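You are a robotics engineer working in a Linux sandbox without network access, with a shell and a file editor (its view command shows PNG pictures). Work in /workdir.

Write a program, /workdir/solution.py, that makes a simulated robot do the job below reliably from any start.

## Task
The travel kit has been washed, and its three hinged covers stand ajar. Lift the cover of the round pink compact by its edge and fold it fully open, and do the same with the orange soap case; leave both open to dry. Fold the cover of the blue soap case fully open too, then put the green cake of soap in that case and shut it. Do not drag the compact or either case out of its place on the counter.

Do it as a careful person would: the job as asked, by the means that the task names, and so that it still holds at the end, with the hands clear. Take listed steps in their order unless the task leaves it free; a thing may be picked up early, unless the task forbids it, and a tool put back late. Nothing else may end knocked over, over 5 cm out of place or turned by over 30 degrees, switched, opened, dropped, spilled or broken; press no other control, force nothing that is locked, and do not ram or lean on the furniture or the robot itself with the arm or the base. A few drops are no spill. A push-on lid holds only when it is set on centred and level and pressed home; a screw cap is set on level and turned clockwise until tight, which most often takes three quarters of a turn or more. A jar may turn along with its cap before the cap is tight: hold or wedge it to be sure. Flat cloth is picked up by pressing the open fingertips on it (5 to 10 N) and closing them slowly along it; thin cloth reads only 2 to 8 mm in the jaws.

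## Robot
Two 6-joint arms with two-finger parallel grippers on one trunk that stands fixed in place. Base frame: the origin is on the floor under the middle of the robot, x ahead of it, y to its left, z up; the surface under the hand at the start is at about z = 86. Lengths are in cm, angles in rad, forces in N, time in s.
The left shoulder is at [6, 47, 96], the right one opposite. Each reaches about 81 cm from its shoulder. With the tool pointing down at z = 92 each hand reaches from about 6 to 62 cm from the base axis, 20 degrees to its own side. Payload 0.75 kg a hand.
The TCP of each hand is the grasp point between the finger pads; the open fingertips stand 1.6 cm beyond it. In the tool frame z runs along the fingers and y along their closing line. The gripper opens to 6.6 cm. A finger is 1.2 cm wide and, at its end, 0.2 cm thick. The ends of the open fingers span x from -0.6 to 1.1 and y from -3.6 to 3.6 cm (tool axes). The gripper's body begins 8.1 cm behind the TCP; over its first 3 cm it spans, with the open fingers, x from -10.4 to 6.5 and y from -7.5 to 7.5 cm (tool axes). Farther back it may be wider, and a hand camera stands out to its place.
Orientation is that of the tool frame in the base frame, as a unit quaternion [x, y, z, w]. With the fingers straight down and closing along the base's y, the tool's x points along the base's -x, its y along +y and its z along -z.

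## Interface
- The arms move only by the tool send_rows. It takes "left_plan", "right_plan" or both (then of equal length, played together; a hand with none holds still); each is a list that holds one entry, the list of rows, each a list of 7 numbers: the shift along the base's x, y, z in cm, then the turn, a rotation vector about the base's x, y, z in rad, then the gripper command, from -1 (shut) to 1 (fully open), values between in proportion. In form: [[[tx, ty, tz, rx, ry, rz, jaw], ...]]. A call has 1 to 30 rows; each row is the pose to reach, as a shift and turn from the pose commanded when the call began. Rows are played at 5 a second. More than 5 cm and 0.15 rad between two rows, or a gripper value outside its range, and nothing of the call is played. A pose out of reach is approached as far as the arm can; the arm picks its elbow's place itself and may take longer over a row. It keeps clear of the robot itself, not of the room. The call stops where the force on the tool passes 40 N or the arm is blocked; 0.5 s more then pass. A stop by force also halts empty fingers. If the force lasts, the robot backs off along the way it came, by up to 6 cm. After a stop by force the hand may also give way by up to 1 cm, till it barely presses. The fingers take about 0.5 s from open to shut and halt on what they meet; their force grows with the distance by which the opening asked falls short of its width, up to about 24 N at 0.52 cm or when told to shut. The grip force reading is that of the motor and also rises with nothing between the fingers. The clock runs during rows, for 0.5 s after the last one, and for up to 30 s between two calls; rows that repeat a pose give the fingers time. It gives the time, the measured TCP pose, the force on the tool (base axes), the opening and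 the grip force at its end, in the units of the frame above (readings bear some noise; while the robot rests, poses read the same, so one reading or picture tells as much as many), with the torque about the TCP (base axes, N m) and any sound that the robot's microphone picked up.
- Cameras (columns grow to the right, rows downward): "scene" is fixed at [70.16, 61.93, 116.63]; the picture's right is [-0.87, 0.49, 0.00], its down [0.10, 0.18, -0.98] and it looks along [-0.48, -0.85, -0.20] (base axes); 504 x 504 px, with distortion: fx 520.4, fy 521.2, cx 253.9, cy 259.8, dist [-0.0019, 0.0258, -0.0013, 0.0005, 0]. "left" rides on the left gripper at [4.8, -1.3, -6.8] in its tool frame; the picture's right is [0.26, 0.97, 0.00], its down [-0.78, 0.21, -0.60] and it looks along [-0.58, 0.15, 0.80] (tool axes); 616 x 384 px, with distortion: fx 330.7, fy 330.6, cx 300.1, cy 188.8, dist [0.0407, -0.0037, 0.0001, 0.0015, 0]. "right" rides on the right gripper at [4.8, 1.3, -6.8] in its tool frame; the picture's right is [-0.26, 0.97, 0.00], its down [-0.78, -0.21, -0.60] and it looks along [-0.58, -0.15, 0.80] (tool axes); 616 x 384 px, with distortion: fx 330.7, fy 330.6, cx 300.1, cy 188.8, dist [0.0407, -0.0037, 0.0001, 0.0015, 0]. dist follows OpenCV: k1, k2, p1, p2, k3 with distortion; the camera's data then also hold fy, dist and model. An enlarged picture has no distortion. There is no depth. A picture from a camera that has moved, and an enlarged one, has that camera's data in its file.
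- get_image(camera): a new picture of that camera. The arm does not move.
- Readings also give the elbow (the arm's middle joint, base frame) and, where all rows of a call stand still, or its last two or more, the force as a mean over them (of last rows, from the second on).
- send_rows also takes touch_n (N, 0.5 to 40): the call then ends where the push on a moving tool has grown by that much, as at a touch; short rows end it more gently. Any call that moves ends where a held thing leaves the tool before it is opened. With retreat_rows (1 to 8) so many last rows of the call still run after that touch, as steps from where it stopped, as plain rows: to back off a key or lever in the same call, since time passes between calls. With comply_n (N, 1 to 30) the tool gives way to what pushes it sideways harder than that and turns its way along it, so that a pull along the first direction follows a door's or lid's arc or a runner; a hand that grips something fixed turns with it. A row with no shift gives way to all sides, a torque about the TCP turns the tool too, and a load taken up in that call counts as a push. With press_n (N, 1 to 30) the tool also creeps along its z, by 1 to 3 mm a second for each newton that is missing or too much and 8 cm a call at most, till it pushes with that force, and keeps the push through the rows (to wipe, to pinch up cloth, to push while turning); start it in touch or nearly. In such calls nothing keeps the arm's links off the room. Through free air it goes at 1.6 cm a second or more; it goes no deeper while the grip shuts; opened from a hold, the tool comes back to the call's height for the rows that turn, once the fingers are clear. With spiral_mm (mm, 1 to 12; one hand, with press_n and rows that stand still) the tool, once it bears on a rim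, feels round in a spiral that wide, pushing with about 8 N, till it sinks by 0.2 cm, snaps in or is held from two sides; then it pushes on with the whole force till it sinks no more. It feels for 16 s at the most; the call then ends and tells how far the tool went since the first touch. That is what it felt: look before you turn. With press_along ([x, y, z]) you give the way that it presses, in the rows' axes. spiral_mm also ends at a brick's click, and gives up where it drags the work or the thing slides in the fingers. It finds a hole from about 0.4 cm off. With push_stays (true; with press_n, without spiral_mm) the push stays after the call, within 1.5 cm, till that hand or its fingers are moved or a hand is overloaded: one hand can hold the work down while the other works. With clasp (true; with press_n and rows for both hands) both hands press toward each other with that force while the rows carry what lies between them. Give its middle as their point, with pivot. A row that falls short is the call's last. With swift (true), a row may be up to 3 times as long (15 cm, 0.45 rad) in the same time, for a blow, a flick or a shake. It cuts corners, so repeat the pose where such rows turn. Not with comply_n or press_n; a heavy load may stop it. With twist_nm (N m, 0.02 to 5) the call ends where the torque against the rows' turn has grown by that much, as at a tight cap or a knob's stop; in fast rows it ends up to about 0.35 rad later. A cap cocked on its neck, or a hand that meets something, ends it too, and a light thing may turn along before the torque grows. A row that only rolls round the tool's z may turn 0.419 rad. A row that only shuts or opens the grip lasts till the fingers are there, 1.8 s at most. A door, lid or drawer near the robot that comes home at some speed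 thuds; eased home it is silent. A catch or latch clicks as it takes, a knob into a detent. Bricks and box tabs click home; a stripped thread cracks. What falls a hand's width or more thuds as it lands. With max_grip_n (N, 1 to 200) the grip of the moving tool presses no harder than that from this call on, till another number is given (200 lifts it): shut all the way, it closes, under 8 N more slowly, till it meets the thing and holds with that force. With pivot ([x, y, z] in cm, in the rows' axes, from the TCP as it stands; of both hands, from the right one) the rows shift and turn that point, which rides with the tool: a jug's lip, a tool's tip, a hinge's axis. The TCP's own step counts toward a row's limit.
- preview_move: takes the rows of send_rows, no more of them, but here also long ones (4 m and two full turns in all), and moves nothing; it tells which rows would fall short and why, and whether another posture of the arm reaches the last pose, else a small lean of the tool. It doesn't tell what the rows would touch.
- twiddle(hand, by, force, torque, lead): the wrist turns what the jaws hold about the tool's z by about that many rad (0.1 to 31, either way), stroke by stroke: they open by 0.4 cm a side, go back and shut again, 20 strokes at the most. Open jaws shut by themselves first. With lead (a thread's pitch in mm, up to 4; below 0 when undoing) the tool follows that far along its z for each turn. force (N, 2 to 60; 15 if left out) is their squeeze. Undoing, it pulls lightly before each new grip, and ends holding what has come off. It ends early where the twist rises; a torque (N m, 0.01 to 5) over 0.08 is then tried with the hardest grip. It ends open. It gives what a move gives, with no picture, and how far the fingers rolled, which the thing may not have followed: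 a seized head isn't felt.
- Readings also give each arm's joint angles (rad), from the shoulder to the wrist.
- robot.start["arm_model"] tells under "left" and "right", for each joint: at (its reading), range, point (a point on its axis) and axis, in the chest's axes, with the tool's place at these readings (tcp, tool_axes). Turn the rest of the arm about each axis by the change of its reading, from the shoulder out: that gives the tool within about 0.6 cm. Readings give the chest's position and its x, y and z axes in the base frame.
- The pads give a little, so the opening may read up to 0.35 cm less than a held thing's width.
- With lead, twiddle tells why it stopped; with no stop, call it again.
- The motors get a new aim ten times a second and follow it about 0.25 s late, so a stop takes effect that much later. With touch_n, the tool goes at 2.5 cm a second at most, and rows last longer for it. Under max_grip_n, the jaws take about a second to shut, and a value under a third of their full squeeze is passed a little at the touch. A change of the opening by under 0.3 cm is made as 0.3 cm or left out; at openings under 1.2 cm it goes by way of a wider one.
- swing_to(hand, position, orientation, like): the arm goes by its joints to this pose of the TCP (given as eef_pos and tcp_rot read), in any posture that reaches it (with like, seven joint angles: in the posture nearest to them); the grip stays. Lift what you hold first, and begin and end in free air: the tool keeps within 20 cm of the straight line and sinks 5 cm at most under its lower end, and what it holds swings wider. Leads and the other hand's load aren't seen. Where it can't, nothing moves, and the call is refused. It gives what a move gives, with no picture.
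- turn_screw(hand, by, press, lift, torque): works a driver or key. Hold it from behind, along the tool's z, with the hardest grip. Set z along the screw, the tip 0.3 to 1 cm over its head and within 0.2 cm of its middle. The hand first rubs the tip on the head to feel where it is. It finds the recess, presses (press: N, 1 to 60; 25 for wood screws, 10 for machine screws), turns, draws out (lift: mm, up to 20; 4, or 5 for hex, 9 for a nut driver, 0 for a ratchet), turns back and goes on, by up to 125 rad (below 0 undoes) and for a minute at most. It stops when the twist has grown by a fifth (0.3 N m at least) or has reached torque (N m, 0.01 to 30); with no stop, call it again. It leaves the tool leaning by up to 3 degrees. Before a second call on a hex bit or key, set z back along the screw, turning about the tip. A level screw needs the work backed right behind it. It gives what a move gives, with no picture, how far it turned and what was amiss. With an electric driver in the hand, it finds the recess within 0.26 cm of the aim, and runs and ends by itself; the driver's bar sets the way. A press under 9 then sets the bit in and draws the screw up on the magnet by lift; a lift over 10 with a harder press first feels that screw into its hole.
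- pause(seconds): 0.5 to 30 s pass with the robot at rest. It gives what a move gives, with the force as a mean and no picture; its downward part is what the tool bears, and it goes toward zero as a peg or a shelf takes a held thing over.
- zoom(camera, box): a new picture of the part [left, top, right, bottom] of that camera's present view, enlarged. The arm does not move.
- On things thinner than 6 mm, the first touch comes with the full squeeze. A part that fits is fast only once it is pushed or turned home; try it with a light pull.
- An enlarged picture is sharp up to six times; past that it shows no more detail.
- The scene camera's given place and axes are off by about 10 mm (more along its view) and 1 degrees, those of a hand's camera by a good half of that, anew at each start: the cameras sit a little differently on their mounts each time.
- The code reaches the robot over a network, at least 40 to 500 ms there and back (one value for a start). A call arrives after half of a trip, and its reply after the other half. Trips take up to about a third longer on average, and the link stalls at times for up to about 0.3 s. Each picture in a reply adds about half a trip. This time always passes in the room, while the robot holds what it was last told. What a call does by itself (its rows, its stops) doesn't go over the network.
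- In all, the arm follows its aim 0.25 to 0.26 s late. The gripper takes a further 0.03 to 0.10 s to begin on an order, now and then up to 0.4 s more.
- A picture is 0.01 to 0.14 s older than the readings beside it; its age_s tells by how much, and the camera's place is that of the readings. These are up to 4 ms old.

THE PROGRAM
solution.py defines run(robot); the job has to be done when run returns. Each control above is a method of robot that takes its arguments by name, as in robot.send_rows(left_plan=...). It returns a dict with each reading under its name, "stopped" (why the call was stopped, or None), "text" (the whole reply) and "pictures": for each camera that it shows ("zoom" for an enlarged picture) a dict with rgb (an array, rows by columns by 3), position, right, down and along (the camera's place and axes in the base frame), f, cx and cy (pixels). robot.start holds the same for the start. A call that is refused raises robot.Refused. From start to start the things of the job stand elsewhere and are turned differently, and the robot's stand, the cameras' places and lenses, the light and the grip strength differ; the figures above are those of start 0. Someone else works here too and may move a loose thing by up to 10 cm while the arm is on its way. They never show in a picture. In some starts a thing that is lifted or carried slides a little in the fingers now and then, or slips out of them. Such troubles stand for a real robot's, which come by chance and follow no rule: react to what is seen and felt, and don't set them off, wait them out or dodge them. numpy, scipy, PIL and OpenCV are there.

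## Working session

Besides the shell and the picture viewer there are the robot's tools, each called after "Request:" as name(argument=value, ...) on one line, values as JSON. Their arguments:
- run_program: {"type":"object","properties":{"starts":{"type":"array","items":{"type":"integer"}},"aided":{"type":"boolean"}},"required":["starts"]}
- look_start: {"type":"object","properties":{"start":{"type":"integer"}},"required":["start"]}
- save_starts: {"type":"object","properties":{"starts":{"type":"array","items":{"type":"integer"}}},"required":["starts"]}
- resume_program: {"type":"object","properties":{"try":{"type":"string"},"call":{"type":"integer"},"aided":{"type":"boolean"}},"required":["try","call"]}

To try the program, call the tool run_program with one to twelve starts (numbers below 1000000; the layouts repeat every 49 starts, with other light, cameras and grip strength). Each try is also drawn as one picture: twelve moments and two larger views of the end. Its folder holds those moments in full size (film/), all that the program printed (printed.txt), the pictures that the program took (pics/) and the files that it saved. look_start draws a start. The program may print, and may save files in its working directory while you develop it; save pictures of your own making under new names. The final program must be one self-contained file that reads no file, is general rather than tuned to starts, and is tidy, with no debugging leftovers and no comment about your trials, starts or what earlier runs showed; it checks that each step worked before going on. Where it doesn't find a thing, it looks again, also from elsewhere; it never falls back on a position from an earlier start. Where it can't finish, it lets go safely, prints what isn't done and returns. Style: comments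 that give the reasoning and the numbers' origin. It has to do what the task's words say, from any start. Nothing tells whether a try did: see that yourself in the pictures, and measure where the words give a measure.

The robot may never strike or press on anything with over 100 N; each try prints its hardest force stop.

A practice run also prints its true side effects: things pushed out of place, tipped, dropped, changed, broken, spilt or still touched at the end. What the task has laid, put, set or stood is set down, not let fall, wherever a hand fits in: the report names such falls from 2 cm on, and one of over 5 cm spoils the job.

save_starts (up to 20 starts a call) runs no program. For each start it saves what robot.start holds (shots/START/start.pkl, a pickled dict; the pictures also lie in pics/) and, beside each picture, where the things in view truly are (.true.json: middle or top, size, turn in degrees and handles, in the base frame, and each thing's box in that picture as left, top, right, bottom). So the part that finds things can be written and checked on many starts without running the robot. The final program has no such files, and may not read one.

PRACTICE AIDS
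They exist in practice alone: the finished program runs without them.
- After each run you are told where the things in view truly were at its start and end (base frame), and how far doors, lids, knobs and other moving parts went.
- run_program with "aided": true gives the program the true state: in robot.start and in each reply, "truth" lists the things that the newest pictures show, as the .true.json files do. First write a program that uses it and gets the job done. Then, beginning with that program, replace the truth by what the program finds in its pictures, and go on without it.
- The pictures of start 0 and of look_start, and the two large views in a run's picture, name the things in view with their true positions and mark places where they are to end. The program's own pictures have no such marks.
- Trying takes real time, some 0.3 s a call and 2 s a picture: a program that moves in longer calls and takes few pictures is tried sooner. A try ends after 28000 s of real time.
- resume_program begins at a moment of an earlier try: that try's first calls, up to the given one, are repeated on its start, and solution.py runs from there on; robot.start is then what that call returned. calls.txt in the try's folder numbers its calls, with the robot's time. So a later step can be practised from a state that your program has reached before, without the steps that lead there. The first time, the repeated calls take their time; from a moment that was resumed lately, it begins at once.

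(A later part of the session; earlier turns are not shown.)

```bash
cd /workdir && cat src/50_arm.py src/55_plan.py
```

```text
# ---------------------------------------------------------------- moving an arm

SAFE_ROOM = 3.0  # clearance wanted on the way; the hand's place is known to about half a centimetre
STRETCHED = CRANK + 0.8  # an elbow angle under which friction alone can read as 40 N
STOP_SAG = np.array([0, 0.6, 0.55, 0, 0, 0]) * DEG  # how far the joints sink below their command after a stop
COMPLIANCE = np.repeat([0.115, 0.27], 3) * DEG / 100  # of the joints, in rad for each N cm, from force readings


class Blocked(Exception):
    """A move was stopped before its end."""


def joint_lag(q):
    """Where friction and weight leave each joint (rad off its command) after it has moved
    backward (first row) and forward (second row). Fitted to readings; it grows with the lever (cm)."""
    forearm = FOREARM * np.sin(q[1] + q[2])
    hand = forward("right", np.r_[0, q[1:]])[1][0, 2]
    reach, lever = UPPER_ARM * np.sin(q[1] + CRANK) + forearm + 4 * hand, forearm + 6 * hand
    return np.array([[0.15, 0.056 * reach, 0.03 * lever - 0.1, 0.1, 0.11 + 0.29 * hand, 0.1],
                     [-0.2, 0.008 * reach, 0.012 * lever - 0.48, -0.1, -0.14, -0.2]]) * DEG


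def between(postures, step=0.1, parts=None):
    """Postures along the way through these: at most `step` rad apart, or so many for each leg."""
    return np.vstack([np.linspace(a, b, (parts or int(np.abs(b - a).max() / step) + 1) + 1)[1:]
                      for a, b in zip(postures, postures[1:])])


class Arm:
    """Moves one arm along paths of joint readings, commanding ahead by each joint's lag."""

    def __init__(self, robot, world, side):
        self.robot, self.world, self.side = robot, world, side
        self.clicked = False  # whether a catch was heard
        self.read(robot.start)
        self.opening = FULL_GAP  # as commanded
        self.command = self.aim = self.q
        self.forwards = np.zeros(6, int)  # the way that each joint last moved
        self.extra_lag = np.zeros((2, 6))
        self.in_step = False  # whether self.command is what the robot holds
        # High in front of the own shoulder, out of the other arm's way.
        self.parked = inverse(side, shoulder(side) + [22, 0, 19], about_y(np.pi))

    def read(self, reply):
        self.reply = reply
        self.clicked |= "heard: click" in reply.get("text", "")
        self.q = np.delete(reply[self.side + "_joint angles"], 2)  # the third reading is a dummy
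        self.gap = reply[self.side + "_finger_gap"]

    def pose(self, q=None):
        return self.world.tool_pose(self.side, self.q if q is None else q)

    def joints(self, place, tool):
        return self.world.joints(self.side, place, tool)

    def leaning(self, place, tool, force):
        """The joint aims at which the hand, borne at this pose, presses down with this force."""
        q = self.joints(place, tool)
        levers = np.array([self.pose(q + nudge)[0][2] - place[2] for nudge in np.eye(6) * 1e-4]) / 1e-4
        return q - COMPLIANCE * levers * force

    def room(self, postures, opening=FULL_GAP, but=()):
        """The least clearances of the hand and forearm: from the things, from clutter and from the
        counter. The fingers are let 2 cm nearer to the counter than the hand's body."""
        points, lowest = [], np.inf
        for q in postures:
            place, tool = self.pose(q)
            forearm = about_z(SIDES[self.side] * q[0]) @ about_y(q[1] + q[2])
            points += [hand_points(opening) @ tool.T + place, FOREARM_END @ forearm.T + place - WRIST_TO_TCP * tool[:, 2]]
            lowest = min(lowest, points[-2][-len(HAND_BODY):, 2].min(), points[-2][:, 2].min() + 2)
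        return np.r_[self.world.clearance(np.vstack(points), but), lowest - COUNTER - 0.5]

    def send(self, steps, **options):
        """Play (joint command, opening) steps. The robot takes rows relative to its last command."""
        stops = 0
        while steps:
            commands = [self.command] + [q for q, _ in steps]
            steps = [(q, opening) for last, (goal, opening) in zip(commands, steps)
                     for q in np.linspace(last, goal, self.rows_between(last, goal, 4.5) + 1)[1:]]
            place, tool = forward(self.side, self.command)
            rows = []
            for q, opening in steps[:18]:  # 18 rows turn the tool by well under half a turn
                to_place, to_tool = forward(self.side, q)
                rows.append([*(to_place - place), *turn_vector(to_tool @ tool.T), 2 * opening / FULL_GAP - 1])
            self.read(self.robot.send_rows(**{self.side + "_plan": [np.array(rows).tolist()]}, **options))
            if not self.reply["stopped"]:
                (self.command, self.opening), steps = steps[len(rows) - 1], steps[len(rows):]
                continue
            self.command, self.in_step, stops = self.q - STOP_SAG, False, stops + 1
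            row = re.search(r"row (\d+).*passed its limit", self.reply["stopped"])
            if not row or self.q[2] > STRETCHED or stops > 6:
                self.aim = self.q
                raise Blocked(self.reply["stopped"])
            steps = steps[int(row[1]) - 1:]  # only friction: the move goes on

    def rows_between(self, q0, q1, pace):
        """Rows needed at `pace` cm a row; a row may turn the tool by 0.15 rad at most."""
        place0, tool0 = forward(self.side, q0)
        place1, tool1 = forward(self.side, q0 + (q1 - q0) / 100)
        return max(1, int(np.ceil(max(100 * np.linalg.norm(place1 - place0) / pace, np.abs(q1 - q0).max() / 0.15,
                                      100 * np.linalg.norm(turn_vector(tool1 @ tool0.T)) / 0.11))))

    def follow(self, path, pace=3.0, hold=1, touching=False, openings=None, **options):
        """Go through these postures. If openings are given, the fingers take each before its move."""
        steps, opening = [(self.command, self.opening)], self.opening
        for k, goal in enumerate(path):
            if openings and openings[k] != opening:
                opening = openings[k]
                steps.append((steps[-1][0], opening))
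            count = max(self.rows_between(self.aim, goal, pace), self.rows_between(goal, self.aim, pace))
            self.forwards = np.where(np.abs(goal - self.aim) > 0.03 * DEG, goal > self.aim, self.forwards).astype(int)
            steps += [(aim - (joint_lag(aim) + self.extra_lag)[self.forwards, range(6)], opening)
                      for aim in np.linspace(self.aim, goal, count + 1)[1:]]
            self.aim = goal
        self.send(steps[1:] + steps[-1:] * hold, **options)
        if not touching:  # each move ends about 1 mm off by chance, so the lag is learnt slowly
            self.extra_lag[self.forwards, range(6)] += 0.15 * np.clip(self.q - self.aim, -0.4 * DEG, 0.4 * DEG)

    def line(self, place, tool, pace=1.5, **options):
        """Move the TCP straight to a pose."""
        start, start_tool = self.pose(self.aim)
        swing = turn_vector(tool @ start_tool.T)
        count = int(max(np.linalg.norm(place - start) / 1.5, np.linalg.norm(swing) / 0.1)) + 1
        path = [self.joints(start + share * (place - start), turn(share * swing) @ start_tool)
                for share in np.arange(1, count + 1) / count]
        if joint_margin(np.array(path)) < -0.12:
            raise Blocked("a straight move leaves the arm's reach")
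        self.follow(path, pace=pace, **options)

    def settle(self, tolerance=0.25):
        """Correct what is left between the aim and the readings."""
        goal = self.aim
        for _ in range(2):
            if np.linalg.norm(forward(self.side, self.q)[0] - forward(self.side, goal)[0]) < tolerance:
                break
            self.aim = self.q
            self.follow([goal])

    def set_opening(self, opening, **options):
        if opening != self.opening or options:
            self.send([(self.command, opening)] * 3, **options)

    def withdraw(self, opening):
        """Let go of whatever the fingers hold or bear on, and back off along them."""
        self.set_opening(opening, max_grip_n=200)
        place, tool = self.pose(self.aim)
        self.follow([self.joints(place - step * tool[:, 2] + 0.2 * UP, tool) for step in (1.5, 3, 4.5)], pace=1.5)

    def get_in_step(self):
        """Only a swing gives the robot an absolute command; a short one upward is harmless."""
        q = np.clip(self.q - [0, 0.05, 0, 0, 0, 0], JOINT_LOW - 0.1, JOINT_HIGH + 0.05)
        place, tool = forward(self.side, q)
        self.read(self.robot.swing_to(hand=self.side, position=place.tolist(), like=np.insert(q, 2, 0).tolist(),
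                                      orientation=Rotation.from_matrix(tool).as_quat().tolist()))
        self.command, self.aim, self.in_step = q, self.q, not self.reply["stopped"]

    def travel(self, goal, pace=3.0):
        """Go to a posture, with the shoulder and elbow drawn in on the way as far as room demands."""
        if not self.in_step:
            self.get_in_step()
        wanted = np.minimum(SAFE_ROOM, self.room([self.aim, goal], self.opening) - 0.2)
        routes = []
        for share, lift in ((0, 0), (0.3, 0), (0.3, 0.2), (0.6, 0), (0.6, 0.3), (1, 0), (1, 0.3)):
            corners = [q + (share * (self.parked - q) - [0, lift, 0, 0, 0, 0]) * [0, 1, 1, 0, 0, 0] for q in (self.aim, goal)]
            spare = min(self.room(between([self.aim, *corners, goal], 0.06), self.opening) - wanted)
            routes.append((spare, corners if share else []))
            if spare >= 0:
                break
        corners = max(routes, key=lambda route: route[0])[1]
        self.follow(between([self.aim, *corners, goal], 0.4), pace=pace, hold=2)

    def look(self):
        picture = self.robot.get_image(camera=self.side)["pictures"][self.side]
        view = View(picture, self.side, FULL_GAP if self.opening == FULL_GAP else self.gap)
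        self.world.set_camera(view)
        return view

    def viewpoint(self, target, distance, tool, up=0.08):
        """The posture for seeing `target` between the open fingers, `up` rad over the picture's middle."""
        offset, mount = camera_mount(self.side)
        return self.joints(target - tool @ (offset + distance * unit(mount @ [0, -up, 1])), tool)

    def overhead(self, target, distance, swing=0.0):
        """A posture for seeing a spot from above, from the shoulder's side turned by `swing`."""
        heading = np.arctan2(*(target - shoulder(self.side))[1::-1]) + swing
        for lean in np.array([-8, 0, 8, 16, 24, 32]) * DEG:
            q = self.viewpoint(target, distance, about_z(heading) @ about_y(np.pi - lean))
            if joint_margin(q) > 0 and q[2] > STRETCHED - 0.1 and min(self.room([q])) > 1:
                return q
        return None

    def views_of(self, spots):
        """Pictures from above of those (place, distance, swing) that the arm can get to see."""
        views = []
        for spot in spots:
            q = self.overhead(*spot)
            if q is not None:
                self.travel(q)
                self.set_opening(FULL_GAP)
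                views.append(self.look())
        return views

    def lookout(self, thing, near):
        """A posture for a close picture of a thing, with its cost. Best is one that differs little
        from the posture `near`, so that the arm errs alike in both, with a free way between them."""
        tool, target = self.pose(near)[1], thing.frame()[0] + 3.5 * UP
        upright = unit(np.cross(tool[:, 2], -UP) + 1e-6 * tool[:, 1])
        there = np.minimum(self.room([near], 0.0), SAFE_ROOM)
        found = [(1.0, self.overhead(target, 27))]
        for distance, steeper in product((21, 25, 30), (0, 0.3, 0.6, 0.9, -0.3)):
            q = self.viewpoint(target, distance, turn(steeper * upright) @ tool, up=0.17)
            # Seen from under 35 degrees, a thing stands before clutter that may be of its colour.
            steep = unit(self.world.camera_pose(self.side, q)[0] - target)[2] > np.sin(35 * DEG)
            if steep and joint_margin(q) > 0 and np.abs(q - near).max() < 1.5 and q[2] > STRETCHED - 0.15:
                room = np.minimum(self.room([q]), self.room(between([q, near]), 0.0))
                if min(room - np.minimum(there, 1.5)) > -0.3:
                    found.append((shortfall(min(room - there) + SAFE_ROOM, SAFE_ROOM) + 0.02 * len(found), q))
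                if min(room - there) > -0.2:
                    break
        return min((f for f in found if f[1] is not None), key=lambda f: f[0], default=(np.inf, None))

    def park(self):
        self.travel(self.parked)


# ---------------------------------------------------------------- choosing a stroke
# A stroke on a cover is a list of poses (place, tool axes, opening, cover angle) in the thing's frame.

APPROACH = 4.0  # the fingers go in and out along their own axis by this far
LEAST_ROOM = -0.45  # the hand's shape and the clutter's parts of the counter are drawn generously


class Plan(NamedTuple):
    arm: Arm
    lookout: np.ndarray
    poses: list
    info: tuple


def backed_off(pose, distance=APPROACH):
    place, tool, *rest = pose
    return (place - distance * tool[:, 2], tool, *rest)


def best_plan(arms, thing, choices):
    """Of these (cost, stroke) choices, the one that an arm can do with most reach and room to spare."""
    ranked = []
    for (own_cost, poses, info), arm in product(choices, arms):
        postures = np.array([arm.joints(place, tool) for place, tool, _, _ in thing.placed(poses)])
        jerk = np.abs(np.diff(postures[1:-1], axis=0)).max()  # large where the wrist is nearly straight
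        if jerk < 0.8:
            ranked.append((own_cost + posture_cost(postures) + 0.2 * jerk, arm, postures, poses, info + (postures[:, 2].min() - CRANK, jerk)))
    least, best = np.inf, None
    for cost, arm, postures, poses, info in sorted(ranked, key=lambda choice: choice[0]):
        if cost >= least:
            break
        room = np.min([arm.room([postures[k]], poses[k][2], [thing]) for k in (0, 1, -1, -2, *range(2, len(poses) - 2, 2))], 0)
        # An open case tips over at a touch on its cover, so room from the things counts most.
        cost += 3 * shortfall(min(room), SAFE_ROOM) + 20 * shortfall(room[0], 1.2)
        if min(room) > LEAST_ROOM and cost < least:
            extra, lookout = arm.lookout(thing, postures[0])
            if cost + extra < least:
                least, best = cost + extra, Plan(arm, lookout, poses, info + (room[0], extra, cost + extra))
    if best is None:
        raise GiveUp(f"no hand can get at the cover of {thing.name}")
    return best
```

```bash
cd /workdir && cat src/30_vision.py src/40_world.py
```

```text
# ---------------------------------------------------------------- pictures
# Things are measured by fitting their outline to the edge of their colour.

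def inside(polygon, pixels, margin):
    """Which pixels lie in a convex polygon (in cv2.convexHull's order) or within a margin of it."""
    edge = np.roll(polygon, -1, 0) - polygon
    normal = np.c_[edge[:, 1], -edge[:, 0]] / (np.linalg.norm(edge, axis=1)[:, None] + 1e-9)
    return (pixels @ normal.T - (polygon * normal).sum(1)).max(1) < margin


def along_normals(image, pixels, normals, steps):
    where = pixels[:, None] + steps[None, :, None] * normals[:, None]
    return map_coordinates(image, [where[..., 1], where[..., 0]], order=1, mode="nearest")


def box_sums(profiles, width):
    """Means of the `width` samples up to, and of those after, each sample of the profiles' middle."""
    total = np.cumsum(profiles, 1)
    return ((total[:, width:-width] - total[:, :-2 * width]) / width,
            (total[:, 2 * width:] - total[:, width:-width]) / width)


def peak(values, index):
    """Offset of the peaks at `index` in each row, from a parabola through their neighbours."""
    rows, index = np.arange(len(values)), np.clip(index, 1, values.shape[1] - 2)
    before, top, after = values[rows, index - 1], values[rows, index], values[rows, index + 1]
    return np.clip(0.5 * (before - after) / np.minimum(before - 2 * top + after, -1e-6), -1, 1)


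def robust_step(slopes, offsets, scale, information, start):
    """The change of the parameters that best moves an outline by `offsets` pixels, under a prior
    centred on zero. Offsets far over `scale` count little. Also gives the outline's information."""
    step = np.zeros(len(start))
    for _ in range(6):
        # Neighbouring samples err alike, so each counts as if it were four times as uncertain.
        weights = 1 / (1 + ((offsets - slopes @ step) / scale) ** 2) / (2 * scale) ** 2
        gained = slopes.T @ (slopes * weights[:, None])
        step = np.linalg.solve(gained + information, slopes.T @ (weights * offsets) - information @ start)
    return step, gained


class View:
    """A picture of a hand camera. `place` and `axes` are set to the best known camera pose."""

    def __init__(self, picture, side, gap):
        self.side, self.gap = side, gap
        self.focal = np.array([picture["f"], picture.get("fy", picture["f"])])
        self.centre = np.array([picture["cx"], picture["cy"]])
        self.distortion = picture.get("dist", np.zeros(5))
        place, mount = camera_mount(side)
        tool = axes(np.array(picture["right"]), np.array(picture["down"])) @ mount.T
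        self.joints = inverse(side, np.array(picture["position"]) - tool @ place, tool)
        self.place, self.axes = place, mount

        # The counter is grey, so the nearly grey pixels give the colour cast.
        image = cv2.GaussianBlur(picture["rgb"].astype(np.float32), (0, 0), 0.7)
        some = image[::4, ::4].reshape(-1, 3)
        top = some.max(1)
        grey = some[(top > 50) & (top < 235) & (top - some.min(1) < 0.3 * top)]
        if len(grey) > 100:
            image /= np.median(grey / grey.mean(1, keepdims=True), axis=0).astype(np.float32)
        self.channels = red, green, blue = cv2.split(image)
        a, b = red - (green + blue) / 2, 0.866 * (green - blue)
        self.value = image.max(2)
        self.hue = np.degrees(np.arctan2(b, a))
        self.saturation = np.hypot(a, b) / (self.value + 12)  # the 12 keeps dark noise colourless
        self.glare = ((picture["rgb"].max(2) > 245) & (self.saturation < 0.1)).astype(np.float32)
        self.free = np.ones(self.value.shape, np.uint8)
        self.strengths = {}

    def strength(self, colour):
        """How strongly each pixel has this colour."""
        if colour not in self.strengths:
            off = np.abs((self.hue - colour.hue + 180) % 360 - 180)
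            self.strengths[colour] = self.saturation * np.clip((colour.width + 12 - off) / 12, 0, 1)
        return self.strengths[colour]

    def mask(self, colour):
        return ((self.strength(colour) > colour.saturation) & (self.free > 0)).astype(np.uint8)

    def pixels(self, points):
        local = (points - self.place) @ self.axes
        flat = local[:, :2] / np.maximum(local[:, 2:], 0.3)
        r2 = np.minimum((flat ** 2).sum(1, keepdims=True), 2.5)
        k1, k2, p1, p2, _ = self.distortion
        skew = 2 * flat[:, :1] * flat[:, 1:] * [p1, p2] + (r2 + 2 * flat ** 2) * [p2, p1]
        return (flat * (1 + k1 * r2 + k2 * r2 ** 2) + skew) * self.focal + self.centre

    def ground(self, pixel, height):
        """The point at this height that a pixel shows, or None above the horizon."""
        ray = self.axes @ np.r_[(pixel - self.centre) / self.focal, 1]
        return self.place + ray * (height - self.place[2]) / ray[2] if ray[2] < -0.15 else None

    def hull(self, solid):
        return cv2.convexHull(self.pixels(solid).astype(np.float32))[:, 0]

    def hide(self, solids):
        """Mark what lies behind these convex solids as unseen."""
        for solid in solids:
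            polygon = np.round(self.hull(solid)).astype(np.int32)
            cv2.fillConvexPoly(self.free, polygon, 0)
            cv2.polylines(self.free, [polygon], True, 0, 9)

    def sees(self, pixels):
        size = np.array(self.free.shape[::-1])
        column, row = np.clip(np.round(pixels), 0, size - 1).astype(int).T
        return ((pixels > 4) & (pixels < size - 5)).all(1) & (self.free[row, column] > 0)

    def outline(self, solids):
        """Points every 4 pixels on the joint outline of convex solids, with outward normals in
        the picture and the number of their solid."""
        corners = [self.pixels(solid) for solid in solids]
        hulls = [cv2.convexHull(c.astype(np.float32), returnPoints=False)[:, 0] for c in corners]
        found = []
        for k, (solid, corner, first) in enumerate(zip(solids, corners, hulls)):
            second = np.roll(first, -1)
            edge = corner[second] - corner[first]
            length = np.linalg.norm(edge, axis=1) + 1e-9
            run = np.r_[0, np.cumsum(length)]
            at = np.linspace(0, run[-1], int(np.clip(run[-1] / 4, 4, 500)), endpoint=False) + 1e-6
            i = np.searchsorted(run, at) - 1
            share = ((at - run[i]) / length[i])[:, None]
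            points = solid[first[i]] * (1 - share) + solid[second[i]] * share
            keep = np.ones(len(at), bool)
            for other in set(range(len(solids))) - {k}:
                keep &= ~inside(corners[other][hulls[other]], self.pixels(points), 2.5)
            found.append(np.c_[points, edge[i, 1] / length[i], -edge[i, 0] / length[i], np.full(len(at), k)][keep])
        found = np.vstack(found)
        return found[:, :3], found[:, 3:5], found[:, 5]

    def slopes(self, points, normals, motions):
        """Pixels that outline points move along their normals, for a unit of each motion."""
        now = self.pixels(points)
        return np.array([((self.pixels(points + 1e-4 * m) - now) * normals).sum(1) / 1e-4 for m in motions]).T

    def colour_edges(self, colour, pixels, normals, reach):
        """Where along the normals a colour ends, and whether it does so at all."""
        steps = np.arange(-reach - 3, reach + 3.1, 0.5)
        inner, outer = box_sums(along_normals(self.strength(colour), pixels, normals, steps), 5)
        drop = (inner - outer) / (inner + colour.saturation) * (inner > colour.saturation) * (outer < 0.7 * inner)
        drop *= 1 - 0.3 * (steps[5:-5] / (reach + 1)) ** 2  # of two edges, rather the nearer
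        # Hue is blurred more than brightness: the steepest change nearby is the exact edge.
        rgb = np.stack([along_normals(channel, pixels, normals, steps) for channel in self.channels], -1)
        steep = np.linalg.norm(np.gradient(rgb, axis=1), axis=2)
        best = (steep * (np.abs(np.arange(len(steps)) - drop.argmax(1)[:, None] - 5.5) <= 3)).argmax(1)
        return steps[best] + 0.5 * peak(steep, best), drop.max(1) > 0.2


def rigid_motions(points, origin):
    return [*np.eye(3), *[np.cross(axis, points - origin) for axis in np.eye(3)]]


class Fit:
    """A thing's outline fitted to a view. `change` is how the thing appears moved from the frame
    (origin, heading) and cover angle that were expected: shift, turn vector, cover angle."""

    def __init__(self, view, thing, origin, heading, angle, spread):
        self.change, self.gained = np.zeros(7), np.zeros((7, 7))
        self.quality = self.seen = self.length = 0.0
        prior, per_cm = np.linalg.inv(spread), view.focal[0] / np.linalg.norm(origin - view.place)
        for reach in (*np.geomspace(2 * per_cm, 3, 6).round(), 3):  # edges are sought up to 2 cm away
            place, frame = origin + self.change[:3], turn(self.change[3:6]) @ heading
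            self.solids = [solid @ frame.T + place for solid in thing.solids(angle + self.change[6])]
            outlines = [(thing.colour, *view.outline(self.solids))]
            if thing.shape is Compact:  # glare can turn its rim white, but not the powder
                powder = view.outline([Compact.powder @ frame.T + place, self.solids[1]])
                outlines.append((BEIGE, *[column[powder[2] == 0] for column in powder]))
            edges = [(points, normals, part, *view.colour_edges(colour, view.pixels(points), normals, reach))
                     for colour, points, normals, part in outlines]
            points, normals, part, offsets, found = map(np.concatenate, zip(*edges))
            visible = view.sees(view.pixels(points))
            if visible.sum() < 20:
                self.quality = 0.0
                return
            found &= visible
            swing = np.cross(frame[:, 1], points - place - frame @ thing.shape.hinge) * (part > 0)[:, None]
            slopes = view.slopes(points, normals, rigid_motions(points, place) + [swing])
            step, self.gained = robust_step(slopes[found], offsets[found], reach / 5, prior, self.change)
            self.change += step
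            # Quality: the share of the visible outline that lies on an edge, to a pixel or 0.6 mm.
            # Where glare turns the base white, no edge is expected, on half of the outline at most.
            misses = (offsets - slopes @ step)[found] / max(1, 0.06 * per_cm)
            white = along_normals(view.glare, view.pixels(points), normals, np.array([-3]))[:, 0] > 0.5
            expected = max(np.sum(visible & (found | ~white | (part > 0))), visible.sum() / 2)
            self.quality = np.exp(-0.5 * misses ** 2).sum() / expected
            self.seen, self.length = visible.mean(), 4 * expected / per_cm


def guess_poses(view, thing, angles):
    """Likely poses of a thing in a view: for each patch of its colour, those headings and cover
    angles whose outline has that colour just inside it and not just outside."""
    mask = view.mask(thing.colour)
    _, _, stats, _ = cv2.connectedComponentsWithStats(cv2.morphologyEx(mask, cv2.MORPH_CLOSE, np.ones((5, 5))))
    guesses = []
    for left, top, width, height, area in sorted(stats[1:].tolist(), key=lambda s: -s[4])[:5]:
        middle = np.array([left + width / 2, top + height / 2])
        spot = view.ground(middle, COUNTER + 2.5)
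        if spot is None:
            continue
        per_cm = view.focal[0] / max((spot - view.place) @ view.axes[:, 2], 5)
        if not 8 < area / per_cm ** 2 < 220:  # cm2: from the compact's rim to an open case
            continue
        # A window of 24 cm round the patch, at 4 pixels a cm.
        scale = 4 / per_cm
        warp = np.c_[np.eye(2) * scale, 48 - middle * scale]
        window = cv2.warpAffine(cv2.GaussianBlur(mask.astype(np.float32), (0, 0), 0.4 / scale), warp, (96, 96))
        ranked = []
        for heading in np.arange(0, 360 if thing.shape.cover else 180, 15) * DEG:
            for angle in angles:
                hulls = [view.hull(solid @ about_z(heading).T + [*spot[:2], COUNTER]) * scale
                         for solid in thing.solids(angle)[:2]]
                corner = (np.vstack(hulls).min(0) + np.vstack(hulls).max(0)) / 2 - 36
                shape = np.zeros((72, 72), np.float32)
                for hull in hulls:
                    cv2.fillConvexPoly(shape, np.round((hull - corner) * 8).astype(np.int32), 1, shift=3)
                band = shape - cv2.blur(shape, (7, 7))
                _, match, _, at = cv2.minMaxLoc(cv2.matchTemplate(window, band, cv2.TM_CCORR))
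                shift = (np.array(at) - warp[:, 2] - corner) / scale
                moved = view.ground(middle + shift, COUNTER + 2.5)
                if moved is not None:
                    ranked.append((match / np.linalg.norm(band), np.r_[moved[:2], heading, angle]))
        chosen = []
        for _, pose in sorted(ranked, key=lambda r: -r[0]):
            if len(chosen) < 5 and all(np.abs(wrap(pose[2:] - other[2:])).max() > 25 * DEG for other in chosen):
                chosen.append(pose)
        guesses += chosen
    return guesses


# The last 4 cm of a finger as the hand camera sees it: tip and back corners in the tool frame.
FINGER_END = np.array([[x, y, z] for z, xs, ys in ((1.6, (0.69, -0.3), (0.02, 0.17)), (-2.4, (1.5, -1.72), (0.4, 1.9)))
                       for x in xs for y in ys])


def fit_fingers(view, spread):
    """The camera's error on its mount (shift, turn vector), from the dark fingers' outline.
    Also gives its information and the share of the outline that fits."""
    light = np.clip(view.value / np.median(view.value[:200, 230:390]), 0, 0.8)
    place, mount = camera_mount(view.side)
    error, prior = np.zeros(6), np.linalg.inv(spread)
    for reach in (50, 40, 25, 15, 8, 5, 3, 3):
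        view.place, view.axes = place + error[:3], turn(error[3:]) @ mount
        points, normals, _ = view.outline(both_fingers(FINGER_END, view.gap))
        keep = (points[:, 2] > -1.3) & view.sees(view.pixels(points))
        if keep.sum() < 20:
            return error, None, 0.0
        points, normals = points[keep], normals[keep]
        width = int(max(3, 0.6 * reach))
        steps = np.arange(-reach - width / 2, reach + width / 2 + 0.1, 0.5)
        inner, outer = box_sums(along_normals(light, view.pixels(points), normals, steps), width)
        best, found = (outer - inner).argmax(1), (outer - inner).max(1) > 0.06
        offsets = steps[best + width] + 0.25 + 0.5 * peak(outer - inner, best)
        slopes = -view.slopes(points, normals, rigid_motions(points, view.place))
        step, gained = robust_step(slopes[found], offsets[found], reach / 5, prior, error)
        error += step
    return error, gained, np.mean(found & (np.abs(offsets) < 1))


# ---------------------------------------------------------------- what is known
# The hands are not where their readings say. One Kalman filter therefore estimates, from all
# pictures, the things' poses together with each arm's errors: six joint offsets, the shift (3)
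# and tilt (2) of its foot, and the shift (3) and turn (3) of its camera on the mount.

ARM_SPREAD = np.r_[np.array([0.8, 1, 1, 2.5, 2.5, 2.5]) * DEG, [0.4] * 3, [0.5 * DEG] * 2, [0.6] * 3, [0.5 * DEG] * 3]
# What that model leaves unexplained in one picture: shift, turn, cover angle.
VIEW_NOISE = np.diag(np.r_[[0.08] * 3, [0.4 * DEG] * 3, 0.7 * DEG] ** 2)
NEW_SPREAD = np.array([2.0, 2.0, 15 * DEG, 15 * DEG])  # of a pose that was only guessed
POSE_PARTS = [0, 1, 5, 6]  # where a pose's four numbers stand among those of a Fit
FAIR_FIT, GOOD_FIT = 0.52, 0.66  # right fits mostly reach 0.7; a base that fits without its cover, up to 0.6

# The counter is bare round the kit and in front of it. Clutter begins this far behind and beside
# the kit's outer things, and is this tall: a jug and cups on the right, spools on the left.
TALL_CLUTTER = 14.5
CLUTTER = [("compact", (3.5, -18), TALL_CLUTTER), ("compact", (16, -5.5), 6), ("orange", (5, 18), 6)]
# A row of machines stands along the wall. Their low feet begin 6 cm before it, and a lever rises
# from HEADROOM to overhang the counter by 12.5 cm.
BACK_ROW, HEADROOM = 73.0, 24.0
TRUNK_RADIUS = 6.0


class World:
    def __init__(self):
        self.compact, self.soap = Thing("the pink compact", Compact, PINK), Thing("the soap", Soap, GREEN)
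        self.orange, self.blue = Thing("the orange case", Case, ORANGE), Thing("the blue case", Case, BLUE)
        self.things = [self.compact, self.orange, self.blue, self.soap]
        self.state = np.zeros(50)
        self.spread = np.diag(np.r_[ARM_SPREAD, ARM_SPREAD, np.tile(NEW_SPREAD, 4)] ** 2)
        self.slot = {"left": slice(0, 17), "right": slice(17, 34)}
        self.slot.update({thing: slice(34 + 4 * k, 38 + 4 * k) for k, thing in enumerate(self.things)})

    def tool_pose(self, side, q, errors=None):
        """The true pose of the TCP at these joint readings."""
        errors = self.state[self.slot[side]] if errors is None else errors
        place, tool = forward(side, q + errors[:6])
        tilt = turn([*errors[9:11], 0])
        return tilt @ (place - shoulder(side)) + shoulder(side) + errors[6:9], tilt @ tool

    def joints(self, side, place, tool):
        """The joint readings at which the TCP truly has this pose."""
        errors = self.state[self.slot[side]]
        tilt = turn([*errors[9:11], 0])
        place = (place - shoulder(side) - errors[6:9]) @ tilt + shoulder(side)
        return inverse(side, place, tilt.T @ tool) - errors[:6]

    def clearance(self, points, but=()):
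        """The least distance of these points from the things (but those named), and that from the
        parts of the counter that hold clutter. Glass and dark levers do not show well in pictures,
        so the hand stays out of those parts altogether."""
        x, height = points[:, 0], points[:, 2] - COUNTER
        if any(thing.pose is None for thing in self.things):
            return np.full(2, height.min() - TALL_CLUTTER)
        distances = []
        for neighbour, (back, aside), tall in CLUTTER:
            corner = getattr(self, neighbour).pose[:2] + [back, aside]
            middle = (corner[0] + 50, corner[1] + np.sign(aside) * 50, COUNTER)
            distances.append(slab_distance(points, middle, (50, 50, tall), 5))
        distances += [np.maximum(BACK_ROW - 6 - x, height - 4.5), BACK_ROW - x,
                      np.maximum(BACK_ROW - 12.5 - x, (HEADROOM - height - 0.55 * (x - BACK_ROW)) * 0.88),
                      np.hypot(x, points[:, 1]) - TRUNK_RADIUS]
        return np.array([min(thing.distance(points).min() for thing in self.things if thing not in but), np.min(distances)])

    def blue_open(self):
        return self.blue.supposed_at(np.r_[self.blue.pose[:3], Case.full_open])

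    def free_angle(self, thing):
        """How far a cover can open and still leave the blue case's cover room to swing."""
        origin, heading = self.blue.frame()
        sweep = np.vstack([part for angle in np.linspace(0, Case.full_open, 27) for part in self.blue.solids(angle)[1:]])
        sweep = np.vstack([sweep, between(sweep, parts=4)]) @ heading.T + origin
        origin, heading = thing.frame()
        for angle in np.arange(thing.shape.full_open, 90 * DEG, -5 * DEG):
            # A stroke that ends short of the hinge's stop ends less exactly, and needs more room.
            if from_cover(thing.shape, (sweep - origin) @ heading, angle).min() > (0.4 if angle == thing.shape.full_open else 1.1):
                break
        return angle

    def camera_pose(self, side, q, errors=None):
        errors = self.state[self.slot[side]] if errors is None else errors
        place, tool = self.tool_pose(side, q, errors)
        offset, mount = camera_mount(side)
        return place + tool @ (offset + errors[11:14]), tool @ turn(errors[14:]) @ mount

    def set_camera(self, view):
        """Give a view its best known camera pose, and mask its fingers."""
        view.place, view.axes = self.camera_pose(view.side, view.joints)
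        place, tool = self.tool_pose(view.side, view.joints)
        view.free[:] = 1
        view.hide([finger @ tool.T + place for finger in both_fingers(finger_points(np.array([0, 6.0]), 2), view.gap)])

    def update(self, effect, noise, change, gained):
        """Take in a fit that had `effect @ spread @ effect.T + noise` as its prior."""
        prior = np.linalg.inv(effect @ self.spread @ effect.T + noise)
        gain = self.spread @ effect.T @ prior
        self.state += gain @ change
        self.spread -= gain @ (np.linalg.inv(prior) - np.linalg.inv(prior + gained)) @ gain.T
        for thing in self.things:
            if thing.pose is not None:
                thing.pose = self.state[self.slot[thing]].copy()

    def learn_mount(self, view):
        """Calibrate a camera on its fingers, before any thing was measured with it."""
        effect = np.eye(len(self.state))[self.slot[view.side]][11:]
        noise = np.diag(np.r_[[0.05] * 3, [0.2 * DEG] * 3] ** 2)
        error, gained, quality = fit_fingers(view, effect @ self.spread @ effect.T + noise)
        if quality > 0.7:
            self.update(effect, noise, error - effect @ self.state, gained)
        return quality > 0.7

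    def reset(self, thing, pose, spread=NEW_SPREAD):
        """Forget all about a thing but this rough pose."""
        slot = self.slot[thing]
        thing.pose = self.state[slot] = np.array(pose, float)
        self.spread[slot, :] = self.spread[:, slot] = 0
        self.spread[slot, slot] = np.diag(spread ** 2)

    def loosen(self, thing, spread):
        """Allow for a thing having moved by about this much."""
        self.spread[self.slot[thing], self.slot[thing]] += np.diag(spread ** 2)

    def arm_effect(self, view, origin):
        """How each of the arm's errors makes a thing at `origin` appear shifted and turned."""
        effect = np.zeros((7, len(self.state)))
        slot = self.slot[view.side]
        for k, nudge in enumerate(np.eye(17) * 1e-4):
            place, frame = self.camera_pose(view.side, view.joints, self.state[slot] + nudge)
            back = view.axes @ frame.T
            effect[:6, slot.start + k] = np.r_[back @ (origin - place) + view.place - origin, turn_vector(back)] / 1e-4
        return effect

    def track(self, view, thing, least_quality=FAIR_FIT, least_seen=0.5):
        """Refine a thing's pose if the view shows it where it was believed to be."""
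        origin, heading = thing.frame()
        effect = self.arm_effect(view, origin)
        effect[POSE_PARTS, self.slot[thing]] = np.eye(4)
        spread = effect @ self.spread @ effect.T + VIEW_NOISE
        fit = Fit(view, thing, origin, heading, thing.pose[3], spread)
        # 30 is far out for a chi-square of seven numbers: the thing has moved, or this is not it.
        if fit.quality < least_quality or fit.seen < least_seen or fit.change @ np.linalg.solve(spread, fit.change) > 30:
            return None
        self.update(effect, VIEW_NOISE, fit.change, fit.gained)
        self.set_camera(view)
        return fit

    def fit_free(self, view, thing, pose, spread):
        """Fit a thing near a supposed pose without learning from it. Gives the fit and the pose."""
        origin, heading = thing.frame(pose)
        effect = self.arm_effect(view, origin)
        own = np.zeros((7, 4))
        own[POSE_PARTS, range(4)] = spread
        whole = effect @ self.spread @ effect.T + VIEW_NOISE + own @ own.T
        fit = Fit(view, thing, origin, heading, pose[3], whole)
        scaled = np.linalg.solve(whole, fit.change)
        pose = pose + spread * (own.T @ scaled)
        if fit.change @ scaled > 30 or not thing.shape.least_open - 8 * DEG < pose[3] < thing.shape.full_open + 8 * DEG:
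            fit.quality = 0.0
        return fit, pose

    def candidates(self, view, thing, anywhere):
        """Fits of a thing with their poses: near its last place, and anywhere in the view if asked."""
        angles = np.arange(thing.shape.least_open, thing.shape.full_open + 0.1, 16 * DEG)
        guesses = [np.r_[thing.pose[:3], angle] for angle in angles] if thing.pose is not None else []
        guesses += guess_poses(view, thing, angles) if anywhere else []
        found = [self.fit_free(view, thing, pose, NEW_SPREAD) for pose in guesses]
        return [(fit, pose) for fit, pose in found if fit.seen > 0.5 and pose[0] < BACK_ROW - 7]

    def find(self, views, thing):
        """Search views for a thing. Each candidate is tried in all of them. One view alone can
        mistake which way a cover faces, or take clutter of a like colour for the thing, so it is
        only searched near the thing's last place, and has to fit well."""
        for view in views:
            self.set_camera(view)
        found = sorted((c for view in views for c in self.candidates(view, thing, len(views) > 1)),
                       key=lambda c: -c[0].quality)
        tried = []
        for fit, pose in found:
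            if fit.quality < FAIR_FIT or len(tried) == 8:
                break
            if any(np.all(np.abs(np.r_[pose[:2] - other[:2], wrap(pose[2:] - other[2:])]) < NEW_SPREAD)
                   for *_, other in tried):
                continue
            fits = [self.fit_free(view, thing, pose, NEW_SPREAD / 2)[0] for view in views]
            tried.append((sum(f.length * f.seen * (f.quality - 0.45) for f in fits if f.seen > 0.5), fit.quality, pose))
        score, quality, pose = max(tried, key=lambda t: t[0], default=(0, 0, None))
        if score <= 0 or (len(views) == 1 and quality < GOOD_FIT):
            return False
        self.reset(thing, pose)
        tracked = False
        for view in views:
            self.set_camera(view)
            tracked |= self.track(view, thing) is not None
        return tracked

    def soap_in_case(self, view):
        """The shares of the blue case's mouth that show green, and that green covers just outside it."""
        origin, heading = self.blue.frame()
        green = view.mask(GREEN)
        masks = []
        for outline in (ring(3.6, 5.2, 1.4, 3.2), slab(4.4, 6, 2, 3.2, 5)):
            masks.append(np.zeros_like(view.free))
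            cv2.fillConvexPoly(masks[-1], np.round(view.hull(outline @ heading.T + origin)).astype(np.int32), 1)
        mouth, around = masks[0] > 0, masks[1] > masks[0]
        return green[mouth].sum() / max(mouth.sum(), 1), green[around].sum() / max(mouth.sum(), 1)
```

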